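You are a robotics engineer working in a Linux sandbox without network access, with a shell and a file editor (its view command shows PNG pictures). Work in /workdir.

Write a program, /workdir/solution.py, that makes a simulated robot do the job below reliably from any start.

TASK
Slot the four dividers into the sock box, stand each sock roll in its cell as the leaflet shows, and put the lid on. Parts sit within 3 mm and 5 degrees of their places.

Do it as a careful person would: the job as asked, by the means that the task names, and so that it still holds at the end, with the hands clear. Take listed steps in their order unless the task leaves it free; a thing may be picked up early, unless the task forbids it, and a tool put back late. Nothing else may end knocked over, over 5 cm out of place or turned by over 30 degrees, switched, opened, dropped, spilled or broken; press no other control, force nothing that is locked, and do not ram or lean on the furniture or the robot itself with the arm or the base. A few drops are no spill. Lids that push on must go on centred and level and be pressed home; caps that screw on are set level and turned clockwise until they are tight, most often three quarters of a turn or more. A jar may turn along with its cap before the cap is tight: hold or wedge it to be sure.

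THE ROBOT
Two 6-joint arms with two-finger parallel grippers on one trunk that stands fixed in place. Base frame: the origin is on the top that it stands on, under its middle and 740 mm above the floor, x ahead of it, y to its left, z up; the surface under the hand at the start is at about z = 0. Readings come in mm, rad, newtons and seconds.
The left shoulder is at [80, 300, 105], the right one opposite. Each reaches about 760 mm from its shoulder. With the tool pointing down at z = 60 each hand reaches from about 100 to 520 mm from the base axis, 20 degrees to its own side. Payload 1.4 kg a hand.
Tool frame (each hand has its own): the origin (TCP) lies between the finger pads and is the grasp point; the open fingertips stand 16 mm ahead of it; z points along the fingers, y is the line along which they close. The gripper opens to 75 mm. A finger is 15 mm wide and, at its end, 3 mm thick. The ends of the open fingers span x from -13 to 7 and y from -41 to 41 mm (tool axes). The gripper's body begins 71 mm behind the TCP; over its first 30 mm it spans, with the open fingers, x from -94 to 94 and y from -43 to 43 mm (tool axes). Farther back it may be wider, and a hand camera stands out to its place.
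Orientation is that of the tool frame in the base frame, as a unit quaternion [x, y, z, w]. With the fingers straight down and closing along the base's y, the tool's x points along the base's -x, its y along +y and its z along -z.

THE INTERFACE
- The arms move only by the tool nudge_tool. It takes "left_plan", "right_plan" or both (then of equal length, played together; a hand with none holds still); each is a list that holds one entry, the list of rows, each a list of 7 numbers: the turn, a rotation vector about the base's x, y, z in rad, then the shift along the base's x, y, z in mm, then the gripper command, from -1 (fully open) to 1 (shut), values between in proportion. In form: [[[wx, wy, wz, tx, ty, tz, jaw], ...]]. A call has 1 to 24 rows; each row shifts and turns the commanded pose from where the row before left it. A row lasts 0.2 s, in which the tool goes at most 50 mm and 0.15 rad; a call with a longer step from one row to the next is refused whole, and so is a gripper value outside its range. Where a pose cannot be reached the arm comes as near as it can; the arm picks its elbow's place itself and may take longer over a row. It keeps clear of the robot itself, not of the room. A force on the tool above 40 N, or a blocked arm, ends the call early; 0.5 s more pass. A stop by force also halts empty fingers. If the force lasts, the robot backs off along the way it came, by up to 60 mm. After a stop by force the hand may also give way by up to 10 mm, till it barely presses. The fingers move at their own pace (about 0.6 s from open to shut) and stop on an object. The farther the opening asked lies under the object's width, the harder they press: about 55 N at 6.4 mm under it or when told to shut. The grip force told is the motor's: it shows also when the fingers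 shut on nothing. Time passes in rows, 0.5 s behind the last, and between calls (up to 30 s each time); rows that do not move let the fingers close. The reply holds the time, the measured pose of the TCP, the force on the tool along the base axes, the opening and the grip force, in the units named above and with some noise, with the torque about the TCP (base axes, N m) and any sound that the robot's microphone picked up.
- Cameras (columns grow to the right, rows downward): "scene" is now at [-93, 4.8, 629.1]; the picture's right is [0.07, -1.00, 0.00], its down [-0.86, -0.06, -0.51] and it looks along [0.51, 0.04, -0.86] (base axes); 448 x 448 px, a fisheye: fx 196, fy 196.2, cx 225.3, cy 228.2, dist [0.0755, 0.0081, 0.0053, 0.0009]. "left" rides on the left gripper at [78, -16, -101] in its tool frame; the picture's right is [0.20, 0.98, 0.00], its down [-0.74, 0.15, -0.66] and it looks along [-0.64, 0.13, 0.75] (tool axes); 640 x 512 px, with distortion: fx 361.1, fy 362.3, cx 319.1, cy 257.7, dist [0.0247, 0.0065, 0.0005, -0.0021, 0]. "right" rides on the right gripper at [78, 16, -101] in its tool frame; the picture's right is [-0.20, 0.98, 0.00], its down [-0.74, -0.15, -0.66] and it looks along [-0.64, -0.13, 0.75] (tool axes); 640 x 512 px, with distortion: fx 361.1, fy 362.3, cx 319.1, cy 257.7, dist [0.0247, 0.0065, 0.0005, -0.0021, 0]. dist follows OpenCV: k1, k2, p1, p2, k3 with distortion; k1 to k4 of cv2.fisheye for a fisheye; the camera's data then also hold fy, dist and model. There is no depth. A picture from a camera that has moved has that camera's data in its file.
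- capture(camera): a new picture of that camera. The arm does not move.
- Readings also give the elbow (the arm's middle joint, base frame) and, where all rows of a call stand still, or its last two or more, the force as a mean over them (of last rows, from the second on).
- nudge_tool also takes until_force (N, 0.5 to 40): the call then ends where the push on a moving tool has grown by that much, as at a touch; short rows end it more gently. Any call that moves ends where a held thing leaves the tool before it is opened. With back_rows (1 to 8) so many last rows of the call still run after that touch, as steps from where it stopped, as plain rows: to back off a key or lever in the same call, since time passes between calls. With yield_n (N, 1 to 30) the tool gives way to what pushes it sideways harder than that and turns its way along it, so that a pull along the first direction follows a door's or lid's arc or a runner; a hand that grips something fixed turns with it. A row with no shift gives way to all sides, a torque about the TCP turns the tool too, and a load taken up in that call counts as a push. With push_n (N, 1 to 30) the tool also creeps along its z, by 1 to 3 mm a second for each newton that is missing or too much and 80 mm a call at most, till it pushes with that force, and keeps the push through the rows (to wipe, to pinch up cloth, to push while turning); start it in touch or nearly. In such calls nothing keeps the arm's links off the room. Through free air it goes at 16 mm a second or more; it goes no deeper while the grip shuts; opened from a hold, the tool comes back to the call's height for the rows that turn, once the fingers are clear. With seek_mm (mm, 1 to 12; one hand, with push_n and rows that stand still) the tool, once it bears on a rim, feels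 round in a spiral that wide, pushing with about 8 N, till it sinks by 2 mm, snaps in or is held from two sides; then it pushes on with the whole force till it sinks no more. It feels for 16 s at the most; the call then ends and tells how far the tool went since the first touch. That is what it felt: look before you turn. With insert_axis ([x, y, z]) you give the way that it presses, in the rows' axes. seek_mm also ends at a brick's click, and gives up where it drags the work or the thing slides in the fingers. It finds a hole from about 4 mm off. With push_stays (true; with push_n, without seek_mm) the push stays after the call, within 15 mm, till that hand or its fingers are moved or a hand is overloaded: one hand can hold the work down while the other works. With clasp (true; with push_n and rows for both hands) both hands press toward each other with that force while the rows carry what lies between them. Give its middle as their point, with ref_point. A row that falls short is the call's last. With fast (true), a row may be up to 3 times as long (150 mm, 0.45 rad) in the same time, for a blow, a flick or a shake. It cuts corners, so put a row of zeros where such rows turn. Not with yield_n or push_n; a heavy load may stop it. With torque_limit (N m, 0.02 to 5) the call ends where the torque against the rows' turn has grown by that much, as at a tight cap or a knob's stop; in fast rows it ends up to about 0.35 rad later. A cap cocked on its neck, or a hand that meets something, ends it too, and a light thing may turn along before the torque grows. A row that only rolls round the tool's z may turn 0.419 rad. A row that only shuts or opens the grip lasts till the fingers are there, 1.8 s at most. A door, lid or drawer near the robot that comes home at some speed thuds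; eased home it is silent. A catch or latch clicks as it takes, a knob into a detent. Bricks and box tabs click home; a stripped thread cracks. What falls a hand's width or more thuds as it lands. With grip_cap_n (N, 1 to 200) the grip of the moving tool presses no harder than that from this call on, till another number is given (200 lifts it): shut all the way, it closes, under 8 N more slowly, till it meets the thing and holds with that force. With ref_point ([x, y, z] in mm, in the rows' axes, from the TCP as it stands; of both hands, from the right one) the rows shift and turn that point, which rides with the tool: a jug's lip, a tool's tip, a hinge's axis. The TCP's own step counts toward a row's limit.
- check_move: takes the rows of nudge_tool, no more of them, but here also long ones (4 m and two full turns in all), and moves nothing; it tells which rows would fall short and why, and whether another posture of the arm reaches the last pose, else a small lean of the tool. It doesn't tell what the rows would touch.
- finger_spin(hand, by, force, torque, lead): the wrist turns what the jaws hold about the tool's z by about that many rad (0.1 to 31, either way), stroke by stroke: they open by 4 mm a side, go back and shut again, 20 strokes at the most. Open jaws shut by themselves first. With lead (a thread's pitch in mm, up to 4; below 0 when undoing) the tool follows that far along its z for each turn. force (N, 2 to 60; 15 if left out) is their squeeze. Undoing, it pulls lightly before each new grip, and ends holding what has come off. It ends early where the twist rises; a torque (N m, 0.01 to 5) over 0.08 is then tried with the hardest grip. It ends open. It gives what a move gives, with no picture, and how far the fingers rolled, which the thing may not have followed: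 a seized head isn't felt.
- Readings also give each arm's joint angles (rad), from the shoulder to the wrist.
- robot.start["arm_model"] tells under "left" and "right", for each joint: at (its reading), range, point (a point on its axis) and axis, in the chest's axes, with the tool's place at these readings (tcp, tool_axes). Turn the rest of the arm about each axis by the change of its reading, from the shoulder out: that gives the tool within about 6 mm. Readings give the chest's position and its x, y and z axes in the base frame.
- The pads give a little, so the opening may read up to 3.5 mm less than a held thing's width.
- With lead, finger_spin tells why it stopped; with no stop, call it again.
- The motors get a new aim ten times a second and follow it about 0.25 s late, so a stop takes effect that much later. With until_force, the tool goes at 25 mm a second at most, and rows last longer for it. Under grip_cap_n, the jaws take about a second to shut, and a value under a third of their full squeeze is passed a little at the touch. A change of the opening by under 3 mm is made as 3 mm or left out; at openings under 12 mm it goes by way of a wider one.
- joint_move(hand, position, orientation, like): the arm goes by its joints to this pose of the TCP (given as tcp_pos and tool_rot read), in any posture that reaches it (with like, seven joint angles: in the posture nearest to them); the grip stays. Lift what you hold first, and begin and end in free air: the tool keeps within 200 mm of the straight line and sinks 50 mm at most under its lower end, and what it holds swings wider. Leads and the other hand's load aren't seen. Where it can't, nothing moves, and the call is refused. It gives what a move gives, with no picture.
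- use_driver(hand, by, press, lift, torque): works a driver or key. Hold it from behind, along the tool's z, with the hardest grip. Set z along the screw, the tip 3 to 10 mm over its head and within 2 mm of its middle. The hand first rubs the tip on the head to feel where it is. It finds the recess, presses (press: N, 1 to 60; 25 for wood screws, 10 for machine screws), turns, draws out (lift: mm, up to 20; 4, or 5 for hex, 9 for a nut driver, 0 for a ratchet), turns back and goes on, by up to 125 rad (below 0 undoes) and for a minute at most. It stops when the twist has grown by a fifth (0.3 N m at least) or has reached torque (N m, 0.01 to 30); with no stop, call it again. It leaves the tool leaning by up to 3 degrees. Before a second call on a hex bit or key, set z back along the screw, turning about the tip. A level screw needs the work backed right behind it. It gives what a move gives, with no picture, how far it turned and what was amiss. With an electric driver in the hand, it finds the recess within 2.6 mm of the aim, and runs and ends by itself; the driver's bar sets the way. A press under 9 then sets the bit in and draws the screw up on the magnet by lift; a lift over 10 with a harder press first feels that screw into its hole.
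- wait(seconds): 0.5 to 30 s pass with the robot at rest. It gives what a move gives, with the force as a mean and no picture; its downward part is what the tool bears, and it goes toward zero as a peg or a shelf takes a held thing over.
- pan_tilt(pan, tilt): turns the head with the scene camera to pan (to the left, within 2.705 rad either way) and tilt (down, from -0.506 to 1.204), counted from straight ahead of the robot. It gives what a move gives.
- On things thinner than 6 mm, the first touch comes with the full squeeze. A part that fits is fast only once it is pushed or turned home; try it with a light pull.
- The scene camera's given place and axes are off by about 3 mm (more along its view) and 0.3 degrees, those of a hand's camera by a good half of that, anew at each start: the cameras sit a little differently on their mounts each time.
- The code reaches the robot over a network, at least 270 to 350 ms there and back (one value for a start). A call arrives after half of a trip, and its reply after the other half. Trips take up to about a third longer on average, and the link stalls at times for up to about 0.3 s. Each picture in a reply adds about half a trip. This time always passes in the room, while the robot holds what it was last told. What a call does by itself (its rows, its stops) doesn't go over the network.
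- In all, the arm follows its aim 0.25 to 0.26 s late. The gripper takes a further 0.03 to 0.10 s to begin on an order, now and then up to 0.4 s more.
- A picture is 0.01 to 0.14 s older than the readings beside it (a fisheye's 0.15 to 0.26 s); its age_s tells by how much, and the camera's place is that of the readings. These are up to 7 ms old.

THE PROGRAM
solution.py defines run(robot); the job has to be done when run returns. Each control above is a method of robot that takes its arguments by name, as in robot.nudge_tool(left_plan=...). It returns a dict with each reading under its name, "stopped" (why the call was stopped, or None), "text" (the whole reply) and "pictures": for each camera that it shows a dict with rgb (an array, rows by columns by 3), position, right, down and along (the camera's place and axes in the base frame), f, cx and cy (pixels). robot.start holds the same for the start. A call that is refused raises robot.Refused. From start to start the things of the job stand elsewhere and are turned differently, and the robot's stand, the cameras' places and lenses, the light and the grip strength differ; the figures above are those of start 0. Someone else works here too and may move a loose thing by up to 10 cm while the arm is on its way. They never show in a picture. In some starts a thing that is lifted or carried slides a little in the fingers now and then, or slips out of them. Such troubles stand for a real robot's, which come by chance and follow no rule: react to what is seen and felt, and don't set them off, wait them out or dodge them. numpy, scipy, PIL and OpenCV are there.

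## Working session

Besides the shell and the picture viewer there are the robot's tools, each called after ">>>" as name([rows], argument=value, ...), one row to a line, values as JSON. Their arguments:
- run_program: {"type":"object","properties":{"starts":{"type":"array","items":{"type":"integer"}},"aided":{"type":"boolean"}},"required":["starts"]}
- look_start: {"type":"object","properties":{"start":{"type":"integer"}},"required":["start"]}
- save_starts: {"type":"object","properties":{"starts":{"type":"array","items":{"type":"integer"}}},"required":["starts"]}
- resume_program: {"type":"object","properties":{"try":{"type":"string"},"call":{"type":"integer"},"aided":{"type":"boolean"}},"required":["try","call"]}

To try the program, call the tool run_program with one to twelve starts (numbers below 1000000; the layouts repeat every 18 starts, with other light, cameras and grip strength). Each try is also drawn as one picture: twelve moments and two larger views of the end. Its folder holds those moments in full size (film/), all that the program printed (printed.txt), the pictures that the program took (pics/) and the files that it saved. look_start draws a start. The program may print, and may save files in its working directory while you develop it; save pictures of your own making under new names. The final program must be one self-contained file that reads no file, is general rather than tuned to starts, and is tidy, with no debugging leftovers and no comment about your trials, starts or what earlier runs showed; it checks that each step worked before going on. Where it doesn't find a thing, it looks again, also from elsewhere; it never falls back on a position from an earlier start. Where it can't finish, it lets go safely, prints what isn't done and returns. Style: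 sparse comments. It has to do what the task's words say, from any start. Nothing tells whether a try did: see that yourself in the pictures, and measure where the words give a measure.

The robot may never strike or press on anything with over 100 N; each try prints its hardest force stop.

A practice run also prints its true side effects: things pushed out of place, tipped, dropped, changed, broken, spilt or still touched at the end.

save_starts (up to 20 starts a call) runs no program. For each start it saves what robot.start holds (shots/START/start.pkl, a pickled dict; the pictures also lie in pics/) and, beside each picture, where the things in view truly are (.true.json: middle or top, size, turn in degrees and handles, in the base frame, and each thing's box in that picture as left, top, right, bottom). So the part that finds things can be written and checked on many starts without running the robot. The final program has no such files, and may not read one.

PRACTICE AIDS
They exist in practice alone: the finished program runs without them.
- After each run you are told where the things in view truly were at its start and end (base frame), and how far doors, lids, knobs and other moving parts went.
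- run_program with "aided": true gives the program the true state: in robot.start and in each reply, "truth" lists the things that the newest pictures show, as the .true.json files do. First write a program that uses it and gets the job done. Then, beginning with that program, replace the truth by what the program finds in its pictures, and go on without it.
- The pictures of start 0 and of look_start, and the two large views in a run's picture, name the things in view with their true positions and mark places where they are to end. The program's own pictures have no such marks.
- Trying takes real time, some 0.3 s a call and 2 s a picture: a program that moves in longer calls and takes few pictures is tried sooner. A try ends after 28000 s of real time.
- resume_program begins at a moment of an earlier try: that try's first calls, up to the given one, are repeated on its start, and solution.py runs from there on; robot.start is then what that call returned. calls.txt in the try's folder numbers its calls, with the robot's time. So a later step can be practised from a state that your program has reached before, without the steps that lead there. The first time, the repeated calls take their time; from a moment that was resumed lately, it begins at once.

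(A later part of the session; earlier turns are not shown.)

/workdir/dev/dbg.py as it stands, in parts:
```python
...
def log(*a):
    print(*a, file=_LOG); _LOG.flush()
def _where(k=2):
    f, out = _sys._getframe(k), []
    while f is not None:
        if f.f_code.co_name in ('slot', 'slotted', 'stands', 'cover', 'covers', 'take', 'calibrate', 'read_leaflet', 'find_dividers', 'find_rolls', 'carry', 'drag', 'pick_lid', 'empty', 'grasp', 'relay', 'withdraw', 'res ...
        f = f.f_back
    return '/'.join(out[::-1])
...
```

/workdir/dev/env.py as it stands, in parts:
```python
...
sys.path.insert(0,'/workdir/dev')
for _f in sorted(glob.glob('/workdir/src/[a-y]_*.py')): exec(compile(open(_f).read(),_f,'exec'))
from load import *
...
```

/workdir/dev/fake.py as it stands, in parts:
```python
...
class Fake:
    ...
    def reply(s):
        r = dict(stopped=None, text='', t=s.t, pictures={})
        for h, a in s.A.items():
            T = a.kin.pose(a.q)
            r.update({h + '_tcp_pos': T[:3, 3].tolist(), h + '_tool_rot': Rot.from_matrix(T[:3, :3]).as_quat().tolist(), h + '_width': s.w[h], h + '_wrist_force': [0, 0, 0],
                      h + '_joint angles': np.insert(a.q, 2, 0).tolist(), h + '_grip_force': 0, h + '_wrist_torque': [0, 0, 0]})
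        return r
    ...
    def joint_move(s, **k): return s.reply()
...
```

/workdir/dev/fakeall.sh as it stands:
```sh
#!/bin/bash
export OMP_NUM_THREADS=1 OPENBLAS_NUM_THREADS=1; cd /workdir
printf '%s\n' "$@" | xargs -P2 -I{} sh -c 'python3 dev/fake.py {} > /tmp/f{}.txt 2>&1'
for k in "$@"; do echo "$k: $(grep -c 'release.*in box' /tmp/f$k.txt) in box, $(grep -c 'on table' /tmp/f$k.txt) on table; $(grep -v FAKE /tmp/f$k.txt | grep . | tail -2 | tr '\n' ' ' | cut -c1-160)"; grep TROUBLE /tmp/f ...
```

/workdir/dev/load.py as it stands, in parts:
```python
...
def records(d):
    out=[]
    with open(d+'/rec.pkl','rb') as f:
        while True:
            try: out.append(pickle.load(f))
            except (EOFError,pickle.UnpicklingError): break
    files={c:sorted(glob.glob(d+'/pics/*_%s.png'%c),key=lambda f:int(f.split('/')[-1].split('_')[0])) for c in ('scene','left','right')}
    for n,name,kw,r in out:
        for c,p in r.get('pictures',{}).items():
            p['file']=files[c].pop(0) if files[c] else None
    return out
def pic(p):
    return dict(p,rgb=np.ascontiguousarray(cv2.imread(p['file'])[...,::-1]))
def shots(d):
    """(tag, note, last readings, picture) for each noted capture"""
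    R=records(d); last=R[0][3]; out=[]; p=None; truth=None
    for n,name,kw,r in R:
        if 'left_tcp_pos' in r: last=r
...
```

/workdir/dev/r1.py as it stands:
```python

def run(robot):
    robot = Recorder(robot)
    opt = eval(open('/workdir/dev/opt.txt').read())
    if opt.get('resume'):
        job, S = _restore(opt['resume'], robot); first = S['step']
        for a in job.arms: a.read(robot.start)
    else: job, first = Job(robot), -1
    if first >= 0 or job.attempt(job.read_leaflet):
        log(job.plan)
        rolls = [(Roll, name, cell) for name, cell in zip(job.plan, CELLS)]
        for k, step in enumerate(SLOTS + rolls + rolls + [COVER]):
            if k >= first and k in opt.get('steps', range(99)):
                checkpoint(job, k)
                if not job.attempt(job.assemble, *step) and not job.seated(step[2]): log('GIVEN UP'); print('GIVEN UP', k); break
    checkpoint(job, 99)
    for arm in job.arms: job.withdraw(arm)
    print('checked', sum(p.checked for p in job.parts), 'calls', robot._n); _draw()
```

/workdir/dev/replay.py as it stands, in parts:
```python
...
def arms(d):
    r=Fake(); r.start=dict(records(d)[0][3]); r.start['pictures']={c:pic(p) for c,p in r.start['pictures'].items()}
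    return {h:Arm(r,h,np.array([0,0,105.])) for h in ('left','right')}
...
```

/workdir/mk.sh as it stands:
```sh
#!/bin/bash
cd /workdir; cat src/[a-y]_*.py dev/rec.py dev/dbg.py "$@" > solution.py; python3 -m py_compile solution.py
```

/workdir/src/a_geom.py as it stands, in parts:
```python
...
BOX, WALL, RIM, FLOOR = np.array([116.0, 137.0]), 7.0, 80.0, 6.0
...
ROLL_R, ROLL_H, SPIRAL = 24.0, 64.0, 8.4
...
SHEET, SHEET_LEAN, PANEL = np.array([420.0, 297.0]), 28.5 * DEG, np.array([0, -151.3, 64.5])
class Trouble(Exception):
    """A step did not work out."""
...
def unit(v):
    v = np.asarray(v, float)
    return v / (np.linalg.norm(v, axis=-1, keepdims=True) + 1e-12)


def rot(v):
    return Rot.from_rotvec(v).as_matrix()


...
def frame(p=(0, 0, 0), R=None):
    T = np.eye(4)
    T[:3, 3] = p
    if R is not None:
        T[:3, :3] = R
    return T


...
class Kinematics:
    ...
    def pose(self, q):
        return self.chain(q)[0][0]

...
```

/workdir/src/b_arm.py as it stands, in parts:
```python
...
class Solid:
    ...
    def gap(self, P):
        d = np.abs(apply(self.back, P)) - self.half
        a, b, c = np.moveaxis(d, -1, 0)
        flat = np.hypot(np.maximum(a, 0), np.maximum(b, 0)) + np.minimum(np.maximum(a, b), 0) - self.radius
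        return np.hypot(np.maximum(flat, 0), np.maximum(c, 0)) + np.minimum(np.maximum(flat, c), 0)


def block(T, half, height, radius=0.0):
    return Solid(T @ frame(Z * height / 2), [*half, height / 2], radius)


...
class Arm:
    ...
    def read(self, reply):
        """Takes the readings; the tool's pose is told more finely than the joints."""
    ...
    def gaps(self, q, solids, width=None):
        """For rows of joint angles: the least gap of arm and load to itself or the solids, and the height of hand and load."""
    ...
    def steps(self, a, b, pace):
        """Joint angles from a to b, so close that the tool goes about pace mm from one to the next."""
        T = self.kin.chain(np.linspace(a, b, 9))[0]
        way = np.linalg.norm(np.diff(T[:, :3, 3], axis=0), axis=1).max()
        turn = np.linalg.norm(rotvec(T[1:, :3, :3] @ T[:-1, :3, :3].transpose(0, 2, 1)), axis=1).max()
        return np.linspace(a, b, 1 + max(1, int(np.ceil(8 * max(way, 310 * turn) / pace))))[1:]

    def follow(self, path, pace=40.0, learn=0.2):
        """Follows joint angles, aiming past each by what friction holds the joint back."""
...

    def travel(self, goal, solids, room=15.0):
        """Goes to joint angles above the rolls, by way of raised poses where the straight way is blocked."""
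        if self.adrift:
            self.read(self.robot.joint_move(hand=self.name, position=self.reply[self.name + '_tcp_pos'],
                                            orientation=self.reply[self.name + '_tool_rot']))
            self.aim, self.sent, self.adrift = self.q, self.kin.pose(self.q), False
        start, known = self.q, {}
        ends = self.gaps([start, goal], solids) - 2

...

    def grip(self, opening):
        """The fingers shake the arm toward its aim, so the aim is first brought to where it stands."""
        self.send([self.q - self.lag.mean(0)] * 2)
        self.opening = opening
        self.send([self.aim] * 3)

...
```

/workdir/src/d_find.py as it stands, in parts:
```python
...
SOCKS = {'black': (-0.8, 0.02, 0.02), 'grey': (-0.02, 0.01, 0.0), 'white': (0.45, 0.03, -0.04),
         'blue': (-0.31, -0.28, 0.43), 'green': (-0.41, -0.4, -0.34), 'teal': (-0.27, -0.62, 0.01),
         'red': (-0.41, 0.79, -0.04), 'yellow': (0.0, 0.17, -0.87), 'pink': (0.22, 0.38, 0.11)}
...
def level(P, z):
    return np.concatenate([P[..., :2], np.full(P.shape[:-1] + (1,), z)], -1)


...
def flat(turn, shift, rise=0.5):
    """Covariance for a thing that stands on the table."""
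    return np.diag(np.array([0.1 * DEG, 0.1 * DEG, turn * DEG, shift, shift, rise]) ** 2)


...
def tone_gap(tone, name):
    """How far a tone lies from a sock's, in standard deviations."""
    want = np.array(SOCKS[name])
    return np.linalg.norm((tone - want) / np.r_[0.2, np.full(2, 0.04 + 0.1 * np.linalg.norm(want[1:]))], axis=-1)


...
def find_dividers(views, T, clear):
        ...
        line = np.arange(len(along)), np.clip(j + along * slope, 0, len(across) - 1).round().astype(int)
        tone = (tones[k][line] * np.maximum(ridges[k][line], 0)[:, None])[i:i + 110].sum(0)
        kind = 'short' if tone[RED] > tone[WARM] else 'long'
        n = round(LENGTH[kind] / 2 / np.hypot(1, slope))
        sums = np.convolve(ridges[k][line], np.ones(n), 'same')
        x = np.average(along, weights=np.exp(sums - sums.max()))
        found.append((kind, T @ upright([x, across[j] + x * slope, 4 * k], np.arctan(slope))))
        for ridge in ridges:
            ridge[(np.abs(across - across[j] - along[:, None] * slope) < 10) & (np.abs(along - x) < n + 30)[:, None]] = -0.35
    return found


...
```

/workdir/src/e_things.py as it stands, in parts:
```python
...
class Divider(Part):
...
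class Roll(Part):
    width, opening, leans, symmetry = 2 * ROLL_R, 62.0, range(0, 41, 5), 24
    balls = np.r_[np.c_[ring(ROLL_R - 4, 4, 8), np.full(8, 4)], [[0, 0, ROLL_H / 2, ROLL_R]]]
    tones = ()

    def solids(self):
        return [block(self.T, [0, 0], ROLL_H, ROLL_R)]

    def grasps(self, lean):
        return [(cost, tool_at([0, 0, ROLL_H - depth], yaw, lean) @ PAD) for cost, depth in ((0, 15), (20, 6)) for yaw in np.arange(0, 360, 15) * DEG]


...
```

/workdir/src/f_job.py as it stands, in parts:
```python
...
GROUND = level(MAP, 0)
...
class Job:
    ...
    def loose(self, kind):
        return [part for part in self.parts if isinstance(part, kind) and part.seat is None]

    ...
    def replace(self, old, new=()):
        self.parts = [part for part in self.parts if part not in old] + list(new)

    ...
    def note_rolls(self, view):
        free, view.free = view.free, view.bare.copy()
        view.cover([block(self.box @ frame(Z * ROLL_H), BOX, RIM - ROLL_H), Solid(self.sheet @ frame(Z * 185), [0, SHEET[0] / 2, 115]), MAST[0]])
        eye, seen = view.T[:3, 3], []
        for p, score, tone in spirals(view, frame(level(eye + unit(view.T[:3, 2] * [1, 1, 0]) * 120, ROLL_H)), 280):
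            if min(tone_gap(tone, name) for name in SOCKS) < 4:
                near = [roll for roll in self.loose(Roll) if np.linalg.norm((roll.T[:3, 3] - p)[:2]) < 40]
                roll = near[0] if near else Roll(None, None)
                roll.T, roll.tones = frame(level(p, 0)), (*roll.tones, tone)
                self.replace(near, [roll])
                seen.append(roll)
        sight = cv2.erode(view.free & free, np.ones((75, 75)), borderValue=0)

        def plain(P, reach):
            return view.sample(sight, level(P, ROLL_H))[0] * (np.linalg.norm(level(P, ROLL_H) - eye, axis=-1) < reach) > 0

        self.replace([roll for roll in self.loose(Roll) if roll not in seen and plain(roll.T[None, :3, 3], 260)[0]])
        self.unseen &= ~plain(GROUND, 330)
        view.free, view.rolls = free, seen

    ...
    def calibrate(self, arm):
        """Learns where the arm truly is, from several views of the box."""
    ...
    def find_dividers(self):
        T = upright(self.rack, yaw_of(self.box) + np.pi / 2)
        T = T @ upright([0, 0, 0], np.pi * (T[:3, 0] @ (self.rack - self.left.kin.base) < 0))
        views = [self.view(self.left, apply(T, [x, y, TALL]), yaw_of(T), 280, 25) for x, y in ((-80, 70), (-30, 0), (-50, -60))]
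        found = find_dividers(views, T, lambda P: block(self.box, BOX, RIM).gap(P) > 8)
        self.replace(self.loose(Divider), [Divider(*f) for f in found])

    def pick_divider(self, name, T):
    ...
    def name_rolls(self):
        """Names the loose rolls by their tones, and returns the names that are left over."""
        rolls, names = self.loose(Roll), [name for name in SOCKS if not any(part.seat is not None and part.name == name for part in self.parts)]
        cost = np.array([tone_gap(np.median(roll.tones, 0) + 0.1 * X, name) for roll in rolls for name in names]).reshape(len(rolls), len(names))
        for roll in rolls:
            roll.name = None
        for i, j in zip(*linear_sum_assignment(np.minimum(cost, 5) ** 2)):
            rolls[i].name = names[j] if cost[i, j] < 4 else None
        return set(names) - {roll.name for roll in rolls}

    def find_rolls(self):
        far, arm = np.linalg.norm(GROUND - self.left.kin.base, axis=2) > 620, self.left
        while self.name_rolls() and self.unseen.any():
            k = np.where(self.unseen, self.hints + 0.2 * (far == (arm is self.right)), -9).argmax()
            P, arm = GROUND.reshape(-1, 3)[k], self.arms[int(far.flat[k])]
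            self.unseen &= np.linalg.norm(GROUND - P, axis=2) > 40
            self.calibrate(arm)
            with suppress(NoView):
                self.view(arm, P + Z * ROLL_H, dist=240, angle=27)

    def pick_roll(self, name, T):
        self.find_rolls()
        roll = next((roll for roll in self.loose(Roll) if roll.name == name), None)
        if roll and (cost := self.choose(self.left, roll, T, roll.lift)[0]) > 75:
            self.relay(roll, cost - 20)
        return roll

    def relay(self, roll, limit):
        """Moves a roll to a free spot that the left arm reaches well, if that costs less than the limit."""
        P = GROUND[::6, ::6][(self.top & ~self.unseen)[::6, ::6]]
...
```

```bash
cd /workdir && cat > dev/ed.py <<'E'
def sub(f,a,b,n=1):
    f='/workdir/src/'+{'a':'a_geom','b':'b_arm','c':'c_view','d':'d_find','e':'e_things','f':'f_job','z':'z_run'}[f]+'.py'
    s=open(f).read(); assert s.count(a)>=1,(f,a); s=s.replace(a,b) if n==0 else s.replace(a,b,n); open(f,'w').write(s)
def between(f,a,b,new):
    f='/workdir/src/'+{'a':'a_geom','b':'b_arm','c':'c_view','d':'d_find','e':'e_things','f':'f_job','z':'z_run'}[f]+'.py'
    s=open(f).read(); i=s.index(a); j=s.index(b,i); open(f,'w').write(s[:i]+new+s[j:])
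E
python3 - <<'E'
exec(open('/workdir/dev/ed.py').read())
between('b','    def travel(self, goal','    def grip(self','''    def travel(self, goal, solids):
        """Goes to joint angles above the rolls, by way of raised poses or a random search where the straight way is blocked."""
        if self.adrift:
            self.read(self.robot.joint_move(hand=self.name, position=self.reply[self.name + '_tcp_pos'],
                                            orientation=self.reply[self.name + '_tool_rot']))
            self.aim, self.sent, self.adrift = self.q, self.kin.pose(self.q), False
        start, known = self.q, {}
        ends = self.gaps([start, goal], solids) - 2

        def free(a, b, gain=45):
            if (key := (a.tobytes(), b.tobytes(), gain)) not in known:
                q = self.steps(a, b, 10)
                need = np.minimum(*(end + np.outer(np.linalg.norm(q - at, axis=1), [gain, 45]) for end, at in zip(ends, (start, goal))))
                known[key] = (self.gaps(q, solids) >= np.minimum(need, [15, 15 + ROLL_H])).all()
            return known[key]

        def vias(raised, *ends):
            return [np.r_[a[0], raised[1:5], b[5]] for a, b in ends]

        middle, ways = (start + goal) / 2, [[]]
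        for q in self.raised:
            ways += [vias(q, (a, a)) for a in (middle, start, goal)]
            ways += [vias(q, (start, start), (goal, goal)), vias(q, (start, start), (start, goal), (goal, goal)),
                     vias(q, (start, start), (goal, start), (goal, goal)), vias(q, (start, start), (start, 0 * q), (goal, 0 * q), (goal, goal))]
            ways += [vias(q, (start, start)) + vias(p, (goal, goal)) for p in self.raised]
        for way in sorted(([start, *w, goal] for w in ways), key=lambda w: np.linalg.norm(np.diff(w, axis=0), axis=1).sum()):
            if all(free(a, b) for a, b in zip(way, way[1:])):
                return self.follow(way[1:])
        self.follow(self.search(start, goal, lambda a, b: free(a, b, 8)))

    def search(self, start, goal, free):
        """A way between joint angles: trees of free steps grow from both ends till they meet."""
        def nearest(tree, q):
            return min(tree, key=lambda way: np.linalg.norm(way[-1] - q))

        trees, rng = ([[start]], [[goal]]), np.random.default_rng(0)
        for k in range(3000):
            target = np.clip(rng.normal((start + goal) / 2, np.abs(start - goal) / 2 + 0.4), self.kin.low + [0.1, 0.1, 0.4, 0.1, 0.1, 0.1], self.kin.high - 0.1)
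            way = nearest(trees[k % 2], target)
            q = way[-1] + unit(target - way[-1]) * min(0.35, np.linalg.norm(target - way[-1]))
            if self.pose(q)[2, 2] < -0.6 and free(way[-1], q):
                trees[k % 2].append(way + [q])
                other = nearest(trees[1 - k % 2], q)
                if free(q, other[-1]):
                    way, short = (way + [q] + other[::-1])[::-1 if k % 2 else 1], []
                    while len(way) > 1:
                        way = way[next((i for i in range(len(way) - 1, 1, -1) if free(way[0], way[i])), 1):]
                        short.append(way[0])
                    return short
        raise Trouble(f'no free way for the {self.name} arm')

''')
sub('d','along[:, None] * slope) < 10)','along[:, None] * slope) < 16)')
sub('f','''        self.replace(self.loose(Divider), [Divider(*f) for f in found])
''','''        self.replace(self.loose(Divider))
        for kind, T in found:
            if sum(part.name == kind for part in self.parts) < 2:
                self.parts.append(Divider(kind, T))
''')
sub('f','''            if min(tone_gap(tone, name) for name in SOCKS) < 4:
''','''            if min(tone_gap(tone, name) for name in SOCKS) < 4 and min(solid.gap(level(p, 5)) for solid in others) > ROLL_R / 2:
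''')
sub('f','''        eye, seen = view.T[:3, 3], []
''','''        others = [block(self.box, BOX, RIM), block(self.sheet @ frame(R=rot(-Y * SHEET_LEAN)) @ frame(X * 200), [200, SHEET[0] / 2], 10)]
        eye, seen = view.T[:3, 3], []
''')
sub('f','''                roll.T, roll.tones = frame(level(p, 0)), (*roll.tones, tone)
''','''                roll.T, roll.tones, roll.score = frame(level(p, 0)), (*roll.tones, tone), max(score, roll.score)
''')
sub('e','    tones = ()\n','    tones, score = (), 0.0\n')
sub('f','''        while self.name_rolls() and self.unseen.any():
            k = np.where(self.unseen, self.hints + 0.2 * (far == (arm is self.right)), -9).argmax()
            P, arm = GROUND.reshape(-1, 3)[k], self.arms[int(far.flat[k])]
            self.unseen &= np.linalg.norm(GROUND - P, axis=2) > 40
            self.calibrate(arm)
            with suppress(NoView):
                self.view(arm, P + Z * ROLL_H, dist=240, angle=27)
''','''        while True:
            missing, unsure = self.name_rolls(), [roll for roll in self.loose(Roll) if roll.score < 0.35]
            if missing and self.unseen.any():
                k = np.where(self.unseen, self.hints + 0.2 * (far == (arm is self.right)), -9).argmax()
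            elif unsure:
                k = np.linalg.norm(GROUND - unsure[0].T[:3, 3], axis=2).argmin()
            else:
                return
            P, arm = GROUND.reshape(-1, 3)[k], self.arms[int(far.flat[k])]
            self.unseen &= np.linalg.norm(GROUND - P, axis=2) > 40
            self.calibrate(arm)
            with suppress(NoView):
                view = self.view(arm, P + Z * ROLL_H, dist=240, angle=27)
''')
between('f','    def find_rolls(self):','    def pick_roll','''    def find_rolls(self):
        """Looks at the likeliest places till every roll has been seen clearly."""
        far, arm = np.linalg.norm(GROUND - self.left.kin.base, axis=2) > 620, self.left
        while True:
            missing, unsure = self.name_rolls(), [roll for roll in self.loose(Roll) if roll.score < 0.33]
            if missing and self.unseen.any():
                k, unsure = np.where(self.unseen, self.hints + 0.2 * (far == (arm is self.right)), -9).argmax(), []
            elif unsure:
                k = np.linalg.norm(GROUND - unsure[0].T[:3, 3], axis=2).argmin()
            else:
                return
            P, arm = GROUND.reshape(-1, 3)[k], self.arms[int(far.flat[k])]
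            self.unseen &= np.linalg.norm(GROUND - P, axis=2) > 40
            self.calibrate(arm)
            with suppress(NoView):
                self.view(arm, P + Z * ROLL_H, dist=240, angle=27)
            self.replace([roll for roll in unsure[:1] if roll.score < 0.33])

''')
sub('f','cost[i, j] < 4 else None','cost[i, j] < 4 and cost[i, j] < cost[i].min() + 1.2 else None')
E
cat >> dev/dbg.py <<'E'
_search = Arm.search
def _dbg_search(self, a, b, free):
    t0 = _time.process_time()
    try: r = None; r = _search(self, a, b, free); return r
    finally: log('SEARCH', _where(), self.name, a, b, 'vias', r and len(r), 'cpu %.1f' % (_time.process_time() - t0))
Arm.search = _dbg_search
E
./mk.sh dev/r1.py && time dev/fakeall.sh 5 16 8 11 17 6; grep -h SEARCH /tmp/fake{5,16,8,11,17,6}/log.txt | cut -c1-200
```

```text
5: 1 in box, 0 on table; checked 1 calls 136 done 5 time 218 cpu 24 
TROUBLE 68 Trouble('no grasp on the long divider') attempt:1479/assemble:1445/take:1200
TROUBLE 81 Trouble('no grasp on the long divider') attempt:1479/assemble:1445/take:1200
TROUBLE 94 Trouble('no grasp on the long divider') attempt:1479/assemble:1445/take:1200
TROUBLE 107 Trouble('no grasp on the long divider') attempt:1479/assemble:1445/take:1200
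16: 13 in box, 2 on table; checked 13 calls 887 done 16 time 1598 cpu 131 
TROUBLE 391 Trouble('no grasp on the grey roll') attempt:1479/assemble:1445/take:1200
TROUBLE 663 Trouble('the box lid is not where it was') attempt:1479/assemble:1443/pick_lid:1375/locate:1180
TROUBLE 707 Trouble('the box lid is not where it was') attempt:1479/assemble:1443/pick_lid:1375/locate:1180
TROUBLE 751 Trouble('the box lid is not where it was') attempt:1479/assemble:1443/pick_lid:1375/locate:1180
8: 14 in box, 1 on table; checked 14 calls 511 done 8 time 896 cpu 38 
11: 14 in box, 0 on table; checked 14 calls 469 done 11 time 799 cpu 34 
17: 14 in box, 0 on table; checked 14 calls 489 done 17 time 826 cpu 34 
6: 14 in box, 2 on table; checked 14 calls 531 done 6 time 935 cpu 33 
SEARCH relay:1358/take:1195 right [-2.2  0.2  1.3  0.9  1.6  0. ] [ 2.2 -0.1  1.9  1.3  1.6 -1.4] vias 3 cpu 4.0
SEARCH take:1191 right [ 2.3  0.2  1.6  1.3  1.5 -0. ] [-2.2  0.2  1.3  0.9  1.6  0. ] vias 3 cpu 5.1
SEARCH relay:1358/take:1195 right [-2.2  0.2  1.3  0.9  1.6 -0. ] [ 2.3  0.1  1.8  1.3  1.5 -0.5] vias 3 cpu 3.7
SEARCH take:1191 right [2.3 0.3 1.5 1.4 1.5 0. ] [-2.2  0.2  1.3  0.9  1.6  0. ] vias 3 cpu 4.4
SEARCH take:1195 left [-2.2  0.2  1.3  0.9  1.6  0. ] [2.4 0.5 1.3 1.3 2.2 1.6] vias 4 cpu 4.4
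SEARCH carry:1240 left [2.3 0.5 1.1 1.4 2.2 1.5] [ 0.4 -0.   1.8  0.6  1.3 -0.3] vias 3 cpu 2.2
SEARCH slot:1286 left [-0.5  0.2  1.6  1.3  1.6  1.2] [ 1.6 -0.1  1.9  1.4  1.6 -1.4] vias 3 cpu 1.1
SEARCH slot:1289 left [ 1.6 -0.1  1.9  1.4  1.6 -1.4] [ 0.4 -0.1  1.9  1.4  1.6 -1.4] vias 2 cpu 0.8
SEARCH slot:1286 left [-0.6  0.3  1.4  1.4  1.6  1.1] [ 1.3 -0.1  1.9  1.4  1.6 -1.6] vias 3 cpu 0.6
real	2m46.011s
user	4m47.154s
sys	0m7.650s
```

```bash
cd /workdir && ls && wc -l src/* && cat src/a_geom.py src/b_arm.py
```

```text
__pycache__
dev
mk.sh
old
pics
runs
shots
solution.py
src
start0
  167 src/a_geom.py
  324 src/b_arm.py
  148 src/c_view.py
  253 src/d_find.py
   65 src/e_things.py
  538 src/f_job.py
   14 src/z_run.py
 1509 total
"""Assembles the sock organiser: dividers, sock rolls, lid. Lengths are in mm, angles in rad."""
from contextlib import suppress

import cv2
import numpy as np
from scipy.ndimage import map_coordinates, maximum_filter, uniform_filter1d
from scipy.optimize import linear_sum_assignment
from scipy.signal import fftconvolve
from scipy.spatial.transform import Rotation as Rot

DEG = np.pi / 180
X, Y, Z = np.eye(3)
DOWN = np.diag([-1.0, 1.0, -1.0])

# The product's measures. The box's x runs from its label to its back, a divider's x along it.
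BOX, WALL, RIM, FLOOR = np.array([116.0, 137.0]), 7.0, 80.0, 6.0
PITCH = np.array([74.0, 88.0])
LENGTH, THICK, TALL, CHAMFER = {'long': 258.0, 'short': 216.0}, {'long': 4.0, 'short': 3.5}, 48.0, 3.0
ROLL_R, ROLL_H, SPIRAL = 24.0, 64.0, 8.4
LID_BAR, LID_TOP, LID_PLUG, KNOB_R, KNOB_TOP = 19.0, 11.0, 5.0, 14.0, 35.0
SHEET, SHEET_LEAN, PANEL = np.array([420.0, 297.0]), 28.5 * DEG, np.array([0, -151.3, 64.5])


class Trouble(Exception):
    """A step did not work out."""


# ---------------------------------------------------------------- geometry

def unit(v):
    v = np.asarray(v, float)
    return v / (np.linalg.norm(v, axis=-1, keepdims=True) + 1e-12)


def rot(v):
    return Rot.from_rotvec(v).as_matrix()


def rotvec(R):
    return Rot.from_matrix(R).as_rotvec()


def frame(p=(0, 0, 0), R=None):
    T = np.eye(4)
    T[:3, 3] = p
    if R is not None:
        T[:3, :3] = R
    return T


def upright(p, yaw=0.0):
    return frame(p, rot(Z * yaw))


def yaw_of(T):
    return np.arctan2(T[1, 0], T[0, 0])


def wrap(a, period=2 * np.pi):
    return (a + period / 2) % period - period / 2


def inv(T):
    return frame(-T[:3, :3].T @ T[:3, 3], T[:3, :3].T)


def apply(T, P):
    return np.asarray(P, float) @ T[:3, :3].T + T[:3, 3]


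def shifted(T, d):
    return frame(T[:3, 3] + d, T[:3, :3])


def twist(d):
    return frame(d[3:], rot(d[:3]))


def untwist(T):
    return np.r_[rotvec(T[:3, :3]), T[:3, 3]]


def adjoint(T):
    """Carries a twist from the frame T into the frame in which T is given."""
    A = np.kron(np.eye(2), T[:3, :3])
    A[3:, :3] = np.cross(T[:3, 3], T[:3, :3].T).T
    return A


def spread(turn, shift):
    """Covariance of a twist, from deviations in degrees and mm."""
    return np.diag(np.r_[np.ones(3) * turn * DEG, np.ones(3) * shift] ** 2)


def tool_at(p, yaw, lean=0.0):
    """Fingers down with the camera looking along yaw; lean tips them that way."""
    return frame(p, rot(Z * yaw) @ rot(-Y * lean) @ DOWN)


def grid(*axes):
    return np.stack(np.meshgrid(*axes, indexing='ij'), -1).reshape(-1, len(axes)).astype(float)


def ring(radius, z, n=16):
    a = np.arange(n) * 2 * np.pi / n
    return np.c_[radius * np.cos(a), radius * np.sin(a), np.full(n, z)]


class Kinematics:
    JOINTS = [0, 1, 3, 4, 5, 6]

    def __init__(self, model, chest):
        self.home = np.array(model['at'])[self.JOINTS]
        self.low, self.high = np.array(model['range'])[self.JOINTS].T
        self.point = np.array(model['point'])[self.JOINTS] + chest
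        self.axis = unit(np.array(model['axis'])[self.JOINTS])
        self.tool = frame(model['tcp'] + chest, Rot.from_matrix(np.array(model['tool_axes']).T).as_matrix())
        self.base = self.point[0] * [1, 1, 0]
        self.cross = np.array([np.cross(a, np.eye(3)).T for a in self.axis])

    def chain(self, q):
        """Tool frames, joint points and joint axes for rows of joint angles."""
        d = np.atleast_2d(q) - self.home
        T = np.tile(np.eye(4), (len(d), 1, 1))
        points, axes = [], []
        for j, K in enumerate(self.cross):
            points.append(T[:, :3, :3] @ self.point[j] + T[:, :3, 3])
            axes.append(T[:, :3, :3] @ self.axis[j])
            step = np.tile(np.eye(4), (len(d), 1, 1))
            step[:, :3, :3] += np.sin(d[:, j, None, None]) * K + (1 - np.cos(d[:, j, None, None])) * (K @ K)
            step[:, :3, 3] = self.point[j] - step[:, :3, :3] @ self.point[j]
            T = T @ step
        return T @ self.tool, np.stack(points, 1), np.stack(axes, 1)

    def pose(self, q):
        return self.chain(q)[0][0]

    def jacobian(self, q):
        """Twist of the tool in its own frame for each joint."""
        T, P, A = (a[0] for a in self.chain(q))
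        return np.c_[A @ T[:3, :3], np.cross(A, T[:3, 3] - P) @ T[:3, :3]].T

    def solve(self, goals):
        """Joint angles for each tool frame; NaN where there are none."""
        goals = np.asarray(goals).reshape(-1, 4, 4)
        wrist = goals[:, :3, :3] @ apply(inv(self.tool), self.point[5]) + goals[:, :3, 3] - self.base
        ahead = self.tool[:3, 3] - self.base
        q = np.tile(self.home, (len(goals), 1))
        q[:, 0] += self.axis[0, 2] * (np.arctan2(wrist[:, 1], wrist[:, 0]) - np.arctan2(ahead[1], ahead[0]))
        T, _, A = self.chain(q)
        q[:, 5] += np.arctan2((np.cross(T[:, :3, 1], goals[:, :3, 1]) * A[:, 5]).sum(1), (T[:, :3, 1] * goals[:, :3, 1]).sum(1))
        for _ in range(25):
            T, P, A = self.chain(q)
            e = np.c_[rotvec(goals[:, :3, :3] @ T[:, :3, :3].transpose(0, 2, 1)), (goals - T)[:, :3, 3] / 200]
            if np.abs(e).max() < 2e-5:
                break
            J = np.concatenate([A, np.cross(A, T[:, None, :3, 3] - P) / 200], 2)
            dq = np.linalg.solve(J @ J.transpose(0, 2, 1) + 1e-3 * np.eye(6), J @ e[..., None])[..., 0]
            q += dq * np.minimum(1, 0.4 / (np.abs(dq).max(1, keepdims=True) + 1e-9))
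        q[:, 5] = wrap(q[:, 5])
        q[np.abs(e).max(1) > 1e-3] = np.nan
        return q

    def margin(self, q):
        """Least angle to a joint's end or to the stretched elbow."""
        m = np.minimum(q - self.low - [0, 0, 0.3, 0, 0, 0], self.high - q).min(-1)
        return np.where(np.isnan(m), -9.0, m)


# ---------------------------------------------------------------- arms

LINK = 45.0


class Solid:
    """A block about the frame T, widened by a radius."""

    def __init__(self, T, half, radius=0.0):
        self.T, self.back, self.half, self.radius = T, inv(T), np.array(half, float), radius

    def hull(self):
        P = grid(*[[-1, 0, 1]] * 3) * self.half
        return apply(self.T, (P[:, None] + ring(self.radius, 0, 8)).reshape(-1, 3))

    def gap(self, P):
        d = np.abs(apply(self.back, P)) - self.half
        a, b, c = np.moveaxis(d, -1, 0)
        flat = np.hypot(np.maximum(a, 0), np.maximum(b, 0)) + np.minimum(np.maximum(a, b), 0) - self.radius
        return np.hypot(np.maximum(flat, 0), np.maximum(c, 0)) + np.minimum(np.maximum(flat, c), 0)


def block(T, half, height, radius=0.0):
    return Solid(T @ frame(Z * height / 2), [*half, height / 2], radius)


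def post(p, radius, height):
    return block(frame([p[0], p[1], 0]), [0, 0], height, radius)


MAST = [Solid(frame([-83, 0, 305], rot(-Y * 0.32)), [17, 15, 270]), block(frame(), [36, 36], 70), post([0, 0], 52, 40)]


def link_points(P):
    """Points along the links, from the wrist to the shoulder."""
    return np.stack([P[:, 5], P[:, 4]] + [P[:, j] + s * (P[:, j - 1] - P[:, j]) for j in (3, 2) for s in np.arange(5) / 5] + [P[:, 1]], 1)


def hand_hulls(width):
    """Convex parts of the hand that its camera sees, in the tool frame."""
    tip = [[9, 0, 17], [9, 3, 17], [-5, 0, 17], [-5, 3, 17]]
    knee = [[9, 0, -13], [9, 8, -13], [-26, 0, -10], [-26, 8, -13]]
    root = [[10, 28, -52], [10, 28, -72], [10, 0, -72], [-62, 0, -62], [-62, 28, -62]]
    parts = [(np.array(P) + [0, width / 2, 0]) * [1, s, 1] for s in (1, -1) for P in (tip + knee, knee + root)]
    return parts + [grid([-60, 10], np.array([-38, 28]) + width / 2, [-63, -75]), grid([-90, 8], [-46, 46], [-70, -85])]


def hand_balls(width, side):
    """Rows of x, y, z and radius that fill the hand, in the tool frame."""
    finger = np.array([[6.5, 1.5, 14.5, 1.5], [-2.5, 1.5, 14.5, 1.5], [5.5, 2.5, 2, 2.5], [-11, 2.5, 2, 2.5], [4, 3.8, -12, 3.8],
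                       [-9, 3.8, -12, 3.8], [-22, 3.8, -12, 3.8], [1, 7, -26, 7], [-15, 7, -26, 7], [-30, 7, -28, 7],
                       [-2, 12, -45, 12], [-22, 12, -45, 12], [-42, 12, -48, 12], [-4, 14, -62, 14], [-48, 14, -62, 14]])
    finger[:, 1] += width / 2
    body = np.c_[grid([-78, -52, -26, 0], [-30, 0, 30], [-86]), np.full(12, 17)]
    return np.r_[finger, finger * [1, -1, 1, 1], body, [[78, -16 * side, -101, 22], [45, -10 * side, -112, 16]]]


class Arm:
    # How far off may be: the joints' zeros, the tool's frame, the arm's foot, and each joint by its play.
    ERRORS = np.r_[np.array([0.5, 0.2, 0.5, 2, 2, 2, 0.3, 0.3, 0.3]) * DEG, 2, 2, 2, np.array([0.3, 1, 0.1]) * DEG, 7, 7, 2,
                   np.array([0.13, 0.13, 0.08, 0.16, 0.2, 0.1]) * DEG]
    SAG = 0.0019 * DEG  # of the shoulder, for each mm that the wrist stands out

    def __init__(self, robot, name, chest):
        self.robot, self.name, self.side = robot, name, 1 if name == 'left' else -1
        self.kin = Kinematics(robot.start['arm_model'][name], chest)
        self.read(robot.start)
        self.aim, self.sent, self.opening, self.adrift, self.calibrated = self.q, self.kin.pose(self.q), 75.0, False, False
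        self.held, self.hold = None, None  # the thing in the fingers, and its frame in the tool's
        self.lag = np.array([[-2, -2, -4, -6, -7, -9], [2, 4, 2, 8, 7, 9]]) / 1000
        self.mount = inv(self.told) @ View(robot.start['pictures'][name]).T
        self.bias, self.doubt, self.seen_at = np.zeros(24), np.diag(self.ERRORS ** 2), self.q
        self.raised = self.kin.solve([tool_at(self.kin.base + [r, 0, z], 0, lean * DEG) for r, z, lean in
                                      ((270, 195, 15), (350, 215, 28), (200, 190, 10), (300, 260, 40), (430, 230, 40))])

    def read(self, reply):
        """Takes the readings; the tool's pose is told more finely than the joints."""
        name = self.name
        q = np.array(reply[name + '_joint angles'])[Kinematics.JOINTS]
        self.told = frame(reply[name + '_tcp_pos'], Rot.from_quat(reply[name + '_tool_rot']).as_matrix())
        weight = np.array([1000, 1000, 1000, 8, 8, 8])
        J = self.kin.jacobian(q) * weight[:, None]
        self.q = q + np.linalg.solve(J.T @ J + 800 ** 2 * np.eye(6), J.T @ (weight * untwist(inv(self.kin.pose(q)) @ self.told)))
        self.reply, self.width, self.force = reply, reply[name + '_width'], np.array(reply[name + '_wrist_force'])

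    def offset(self, q):
        wrist = self.kin.chain(np.nan_to_num(q))[1][:, 5] - self.kin.base
        return self.bias[:6] + self.bias[18:] + np.outer(self.SAG * np.hypot(wrist[:, 0], wrist[:, 1]), np.eye(6)[1])

    def foot(self):
        return frame(self.kin.base) @ twist(self.bias[12:18]) @ frame(-self.kin.base)

    def chain(self, q):
        """True tool frames and joint points, as far as the camera has shown them."""
        T, P, _ = self.kin.chain(q + self.offset(q))
        return self.foot() @ T @ twist(self.bias[6:12]), apply(self.foot(), P)

    def pose(self, q=None):
        return self.chain(self.q if q is None else q)[0][0]

    def solve(self, goals):
        q = self.kin.solve(inv(self.foot()) @ np.asarray(goals) @ inv(twist(self.bias[6:12])))
        return q - self.offset(q - self.offset(q))

    def effect(self):
        """Twist of the camera for each error."""
        J = self.kin.jacobian(self.q)
        return adjoint(inv(self.mount)) @ np.c_[J, np.eye(6), adjoint(inv(self.pose()) @ frame(self.kin.base)), J]

    def camera(self):
        """The camera's frame and its covariance; the joints' play is known only near where it was last seen."""
        keep = np.r_[np.ones(18), np.full(6, np.exp(-np.linalg.norm(self.q - self.seen_at) / 0.5 - 0.05))]
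        self.bias, self.seen_at = self.bias * keep, self.q
        self.doubt = self.doubt * np.outer(keep, keep) + np.diag((1 - keep ** 2) * self.ERRORS ** 2)
        return self.pose() @ self.mount, self.effect() @ self.doubt @ self.effect().T

    def learn(self, error, C):
        """Takes in by what twist the camera was seen to be off."""
        H = self.effect()
        gain = self.doubt @ H.T @ np.linalg.inv(H @ self.doubt @ H.T + C)
        self.bias = self.bias + gain @ error
        self.doubt = self.doubt - gain @ H @ self.doubt

    def forget(self, T, C):
        """Allows for the frame T, which the arm goes by, to be off by the covariance C."""
        A = adjoint(shifted(T, -self.kin.base))
        self.doubt[12:18, 12:18] += A @ C @ A.T
        self.calibrated = False

    def centre(self, y):
        """Moves the tool's frame sideways to where the pads were seen to meet."""
        self.bias[10] += y
        self.mount, self.hold = shifted(self.mount, -Y * y), shifted(self.hold, -Y * y)

    def gaps(self, q, solids, width=None):
        """For rows of joint angles: the least gap of arm and load to itself or the solids, and the height of hand and load."""
        T, P = self.chain(np.nan_to_num(q))
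        balls = hand_balls(self.opening if width is None else width, self.side)
        if self.held:
            balls = np.r_[balls, np.c_[apply(self.hold, self.held.balls[:, :3]), self.held.balls[:, 3]]]
        hand = np.einsum('nij,kj->nki', T[:, :3, :3], balls[:, :3]) + T[:, None, :3, 3]
        links = link_points(P)
        points, radii = np.concatenate([hand, links], 1), np.r_[balls[:, 3], np.full(links.shape[1], LINK)]
        own = np.linalg.norm(hand[:, :, None] - links[:, None, -5:], axis=3).min(2) - LINK
        gap = np.minimum(links[..., 2].min(1) - LINK, (np.minimum(own, post(self.kin.base, 55, 130).gap(hand)) - balls[:, 3]).min(1))
        for solid in solids:
            gap = np.minimum(gap, (solid.gap(points) - radii).min(1))
        return np.c_[gap, (hand[..., 2] - balls[:, 3]).min(1)]

    def body(self):
        """The arm as solids."""
        T, P = self.chain(self.q)
        links = [Solid(frame(p), [0, 0, LINK], LINK) for p in link_points(P)[0]]
        return links + [Solid(T[0] @ frame([0, 0, -55]), [100, 60, 75]), post(self.kin.base, 55, 130),
                        block(frame(self.kin.base - Y * 50 * self.side), [38, 54], 8)]

    def send(self, aims):
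        """Plays a row for each of the aimed joint angles. The robot rounds rows, so what is cut off goes into the next."""
        rows = []
        for T in self.kin.chain(aims)[0]:
            turn, shift = rotvec(T[:3, :3] @ self.sent[:3, :3].T).round(4), (T - self.sent)[:3, 3].round(1)
            self.sent = frame(self.sent[:3, 3] + shift, rot(turn) @ self.sent[:3, :3])
            rows.append([*turn.tolist(), *shift.tolist(), float(1 - self.opening / 37.5)])
        self.aim = aims[-1]
        for i in range(0, len(rows), 24):
            self.read(self.robot.nudge_tool(**{self.name + '_plan': [rows[i:i + 24]]}))
            if self.reply['stopped'] or 'out of reach' in self.reply['text']:
                self.aim, self.sent, self.adrift = self.q, self.kin.pose(self.q), True
                raise Trouble(f"{self.name} arm stopped: {self.reply['stopped'] or 'out of reach'}")
            if self.dropped():
                raise Trouble(f'the {self.held} has left the fingers')

    def dropped(self):
        return self.held and self.width < self.held.width / 2 - 0.5

    def steps(self, a, b, pace):
        """Joint angles from a to b, so close that the tool goes about pace mm from one to the next."""
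        T = self.kin.chain(np.linspace(a, b, 9))[0]
        way = np.linalg.norm(np.diff(T[:, :3, 3], axis=0), axis=1).max()
        turn = np.linalg.norm(rotvec(T[1:, :3, :3] @ T[:-1, :3, :3].transpose(0, 2, 1)), axis=1).max()
        return np.linspace(a, b, 1 + max(1, int(np.ceil(8 * max(way, 310 * turn) / pace))))[1:]

    def follow(self, path, pace=40.0, learn=0.2):
        """Follows joint angles, aiming past each by what friction holds the joint back."""
        aims, at, way = [self.aim], self.q, np.zeros(6)
        for q in path:
            go = np.abs(q - at) > 0.0007
            way = np.where(go, np.sign(q - at), way)
            aims += list(self.steps(aims[-1], np.where(go, q - np.where(way > 0, *self.lag), aims[-1]), pace))
            at = np.where(go, q, at)
        ease = [aims[-1] + (aims[-2] - aims[-1]) * s for s in (0.4, 0.1, 0, 0)]
        self.send(aims[1:-1] + ease)
        miss = np.clip(self.q - self.aim - np.where(way > 0, *self.lag), -0.006, 0.006) * (way != 0)
        self.lag += learn * miss * np.array([np.where(way > 0, 1, 0.3), np.where(way > 0, 0.3, 1)])

    def glide(self, goal, pace=15.0, learn=0.2):
        """Goes straight to a pose."""
        T = self.pose()
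        d = untwist(inv(T) @ goal)
        n = int(max(np.linalg.norm(d[3:]), 310 * np.linalg.norm(d[:3])) / pace * 1.1) + 1
        path = self.solve([T @ twist(d * (k + 1) / n) for k in range(n)])
        if self.kin.margin(path).min() < -0.01:
            raise Trouble(f'{self.name} arm cannot reach')
        self.follow(path, min(2 * pace + 6, 42), learn)

    def sink(self, goal, heights, give, learn=0.0):
        """Goes down to a pose by steps, till something holds it back by more than give; returns the height that is left."""
        left = heights[0]
        for height in heights:
            height = max(height, left - give - 1.5)
            self.glide(shifted(goal, Z * height), 3, learn)
            left = (self.pose() - goal)[2, 3]
            if left > height + give:
                break
        return left

    def settle(self, goal, point=(0, 0, 0), near=0.7, turn=0.006, tries=5):
        """Creeps to a pose; the big joints make up, at the point, for steps that are too fine for the wrist."""
        for _ in range(tries):
            e = untwist(inv(self.pose()) @ goal)
            off = e[3:] + np.cross(e[:3], point)
            if np.linalg.norm(off) < near and np.linalg.norm(e[:3]) < turn:
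                break
            J = self.kin.jacobian(self.q)
            dq = np.linalg.solve(J, e)
            dq[3:] *= np.abs(dq[3:]) > 0.6 * turn
            J = J[3:] + np.cross(J[:3].T, point).T
            dq[:3] = np.linalg.solve(J[:, :3], off - J[:, 3:] @ dq[3:])
            self.follow([self.q + np.clip(dq, -0.1, 0.1)], 8, 0.4)

    def way_up(self, T, height, back=0.0):
        """Joint angles that rise from a pose; they tip the tool and draw it in no more than the reach asks for."""
        radial = (T[:3, 3] - self.kin.base) * [1, 1, 0]
        out, behind, draw = unit(radial), unit(np.cross(Z, T[:3, 1])), np.clip(0.75 * (np.linalg.norm(radial) - 250), -75, 150)
        for tip in sorted(np.arange(-21, 31, 3) * DEG, key=abs):
            q = self.solve([frame(T[:3, 3] + Z * height * s + (behind * back - out * tip * draw) * s ** 2,
                                  rot(np.cross(out, Z) * tip * s ** 2) @ T[:3, :3]) for s in np.linspace(0, 1, 7)])
            if self.kin.margin(q).min() > 0.02:
                return q
        raise Trouble(f'{self.name} arm cannot reach')

    def rise(self, height=95.0):
        """Goes up till hand and load are that high."""
        missing = height - self.gaps([self.q], [])[0, 1]
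        if missing > 3:
            self.follow(self.way_up(self.pose(), missing)[1:], 20)

    def travel(self, goal, solids):
        """Goes to joint angles above the rolls, by way of raised poses or a random search where the straight way is blocked."""
        if self.adrift:
            self.read(self.robot.joint_move(hand=self.name, position=self.reply[self.name + '_tcp_pos'],
                                            orientation=self.reply[self.name + '_tool_rot']))
            self.aim, self.sent, self.adrift = self.q, self.kin.pose(self.q), False
        start, known = self.q, {}
        ends = self.gaps([start, goal], solids) - 2

        def free(a, b, gain=45):
            if (key := (a.tobytes(), b.tobytes(), gain)) not in known:
                q = self.steps(a, b, 10)
                need = np.minimum(*(end + np.outer(np.linalg.norm(q - at, axis=1), [gain, 45]) for end, at in zip(ends, (start, goal))))
                known[key] = (self.gaps(q, solids) >= np.minimum(need, [15, 15 + ROLL_H])).all()
            return known[key]

        def vias(raised, *ends):
            return [np.r_[a[0], raised[1:5], b[5]] for a, b in ends]

        middle, ways = (start + goal) / 2, [[]]
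        for q in self.raised:
            ways += [vias(q, (a, a)) for a in (middle, start, goal)]
            ways += [vias(q, (start, start), (goal, goal)), vias(q, (start, start), (start, goal), (goal, goal)),
                     vias(q, (start, start), (goal, start), (goal, goal)), vias(q, (start, start), (start, 0 * q), (goal, 0 * q), (goal, goal))]
            ways += [vias(q, (start, start)) + vias(p, (goal, goal)) for p in self.raised]
        for way in sorted(([start, *w, goal] for w in ways), key=lambda w: np.linalg.norm(np.diff(w, axis=0), axis=1).sum()):
            if all(free(a, b) for a, b in zip(way, way[1:])):
                return self.follow(way[1:])
        self.follow(self.search(start, goal, lambda a, b: free(a, b, 8)))

    def search(self, start, goal, free):
        """A way between joint angles: trees of free steps grow from both ends till they meet."""
        def nearest(tree, q):
            return min(tree, key=lambda way: np.linalg.norm(way[-1] - q))

        trees, rng = ([[start]], [[goal]]), np.random.default_rng(0)
        for k in range(3000):
            target = np.clip(rng.normal((start + goal) / 2, np.abs(start - goal) / 2 + 0.4), self.kin.low + [0.1, 0.1, 0.4, 0.1, 0.1, 0.1], self.kin.high - 0.1)
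            way = nearest(trees[k % 2], target)
            q = way[-1] + unit(target - way[-1]) * min(0.35, np.linalg.norm(target - way[-1]))
            if self.pose(q)[2, 2] < -0.6 and free(way[-1], q):
                trees[k % 2].append(way + [q])
                other = nearest(trees[1 - k % 2], q)
                if free(q, other[-1]):
                    way, short = (way + [q] + other[::-1])[::-1 if k % 2 else 1], []
                    while len(way) > 1:
                        way = way[next((i for i in range(len(way) - 1, 1, -1) if free(way[0], way[i])), 1):]
                        short.append(way[0])
                    return short
        raise Trouble(f'no free way for the {self.name} arm')

    def grip(self, opening):
        """The fingers shake the arm toward its aim, so the aim is first brought to where it stands."""
        self.send([self.q - self.lag.mean(0)] * 2)
        self.opening = opening
        self.send([self.aim] * 3)

    def look(self, picture, table):
        view = View(picture, table)
        view.T, view.C = self.camera()
        for P in hand_hulls(self.width):
            view.hide(apply(inv(self.mount), P), 6)
        return view

    def fix(self, view, model, T):
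        """Corrects the arm's pose and the view's by a thing that stands at T."""
        A = adjoint(inv(view.T) @ T)
        back = np.linalg.inv(A)
        fit = Fit(view, model, T, back @ view.C @ back.T + spread(0.15, 0.7), 50 if view.C[2, 2] > DEG ** 2 / 4 else 25)
        if fit.hits >= 25 and fit.share > 0.55 and fit.strain < 45:
            C = np.linalg.inv(fit.H + np.linalg.inv(spread(30, 300)))
            self.learn(-A @ C @ fit.pull, A @ (C + spread(0.05, 0.2)) @ A.T)
            view.T, view.C = self.pose() @ self.mount, self.effect() @ self.doubt @ self.effect().T
            fit.good = True
        return fit
```

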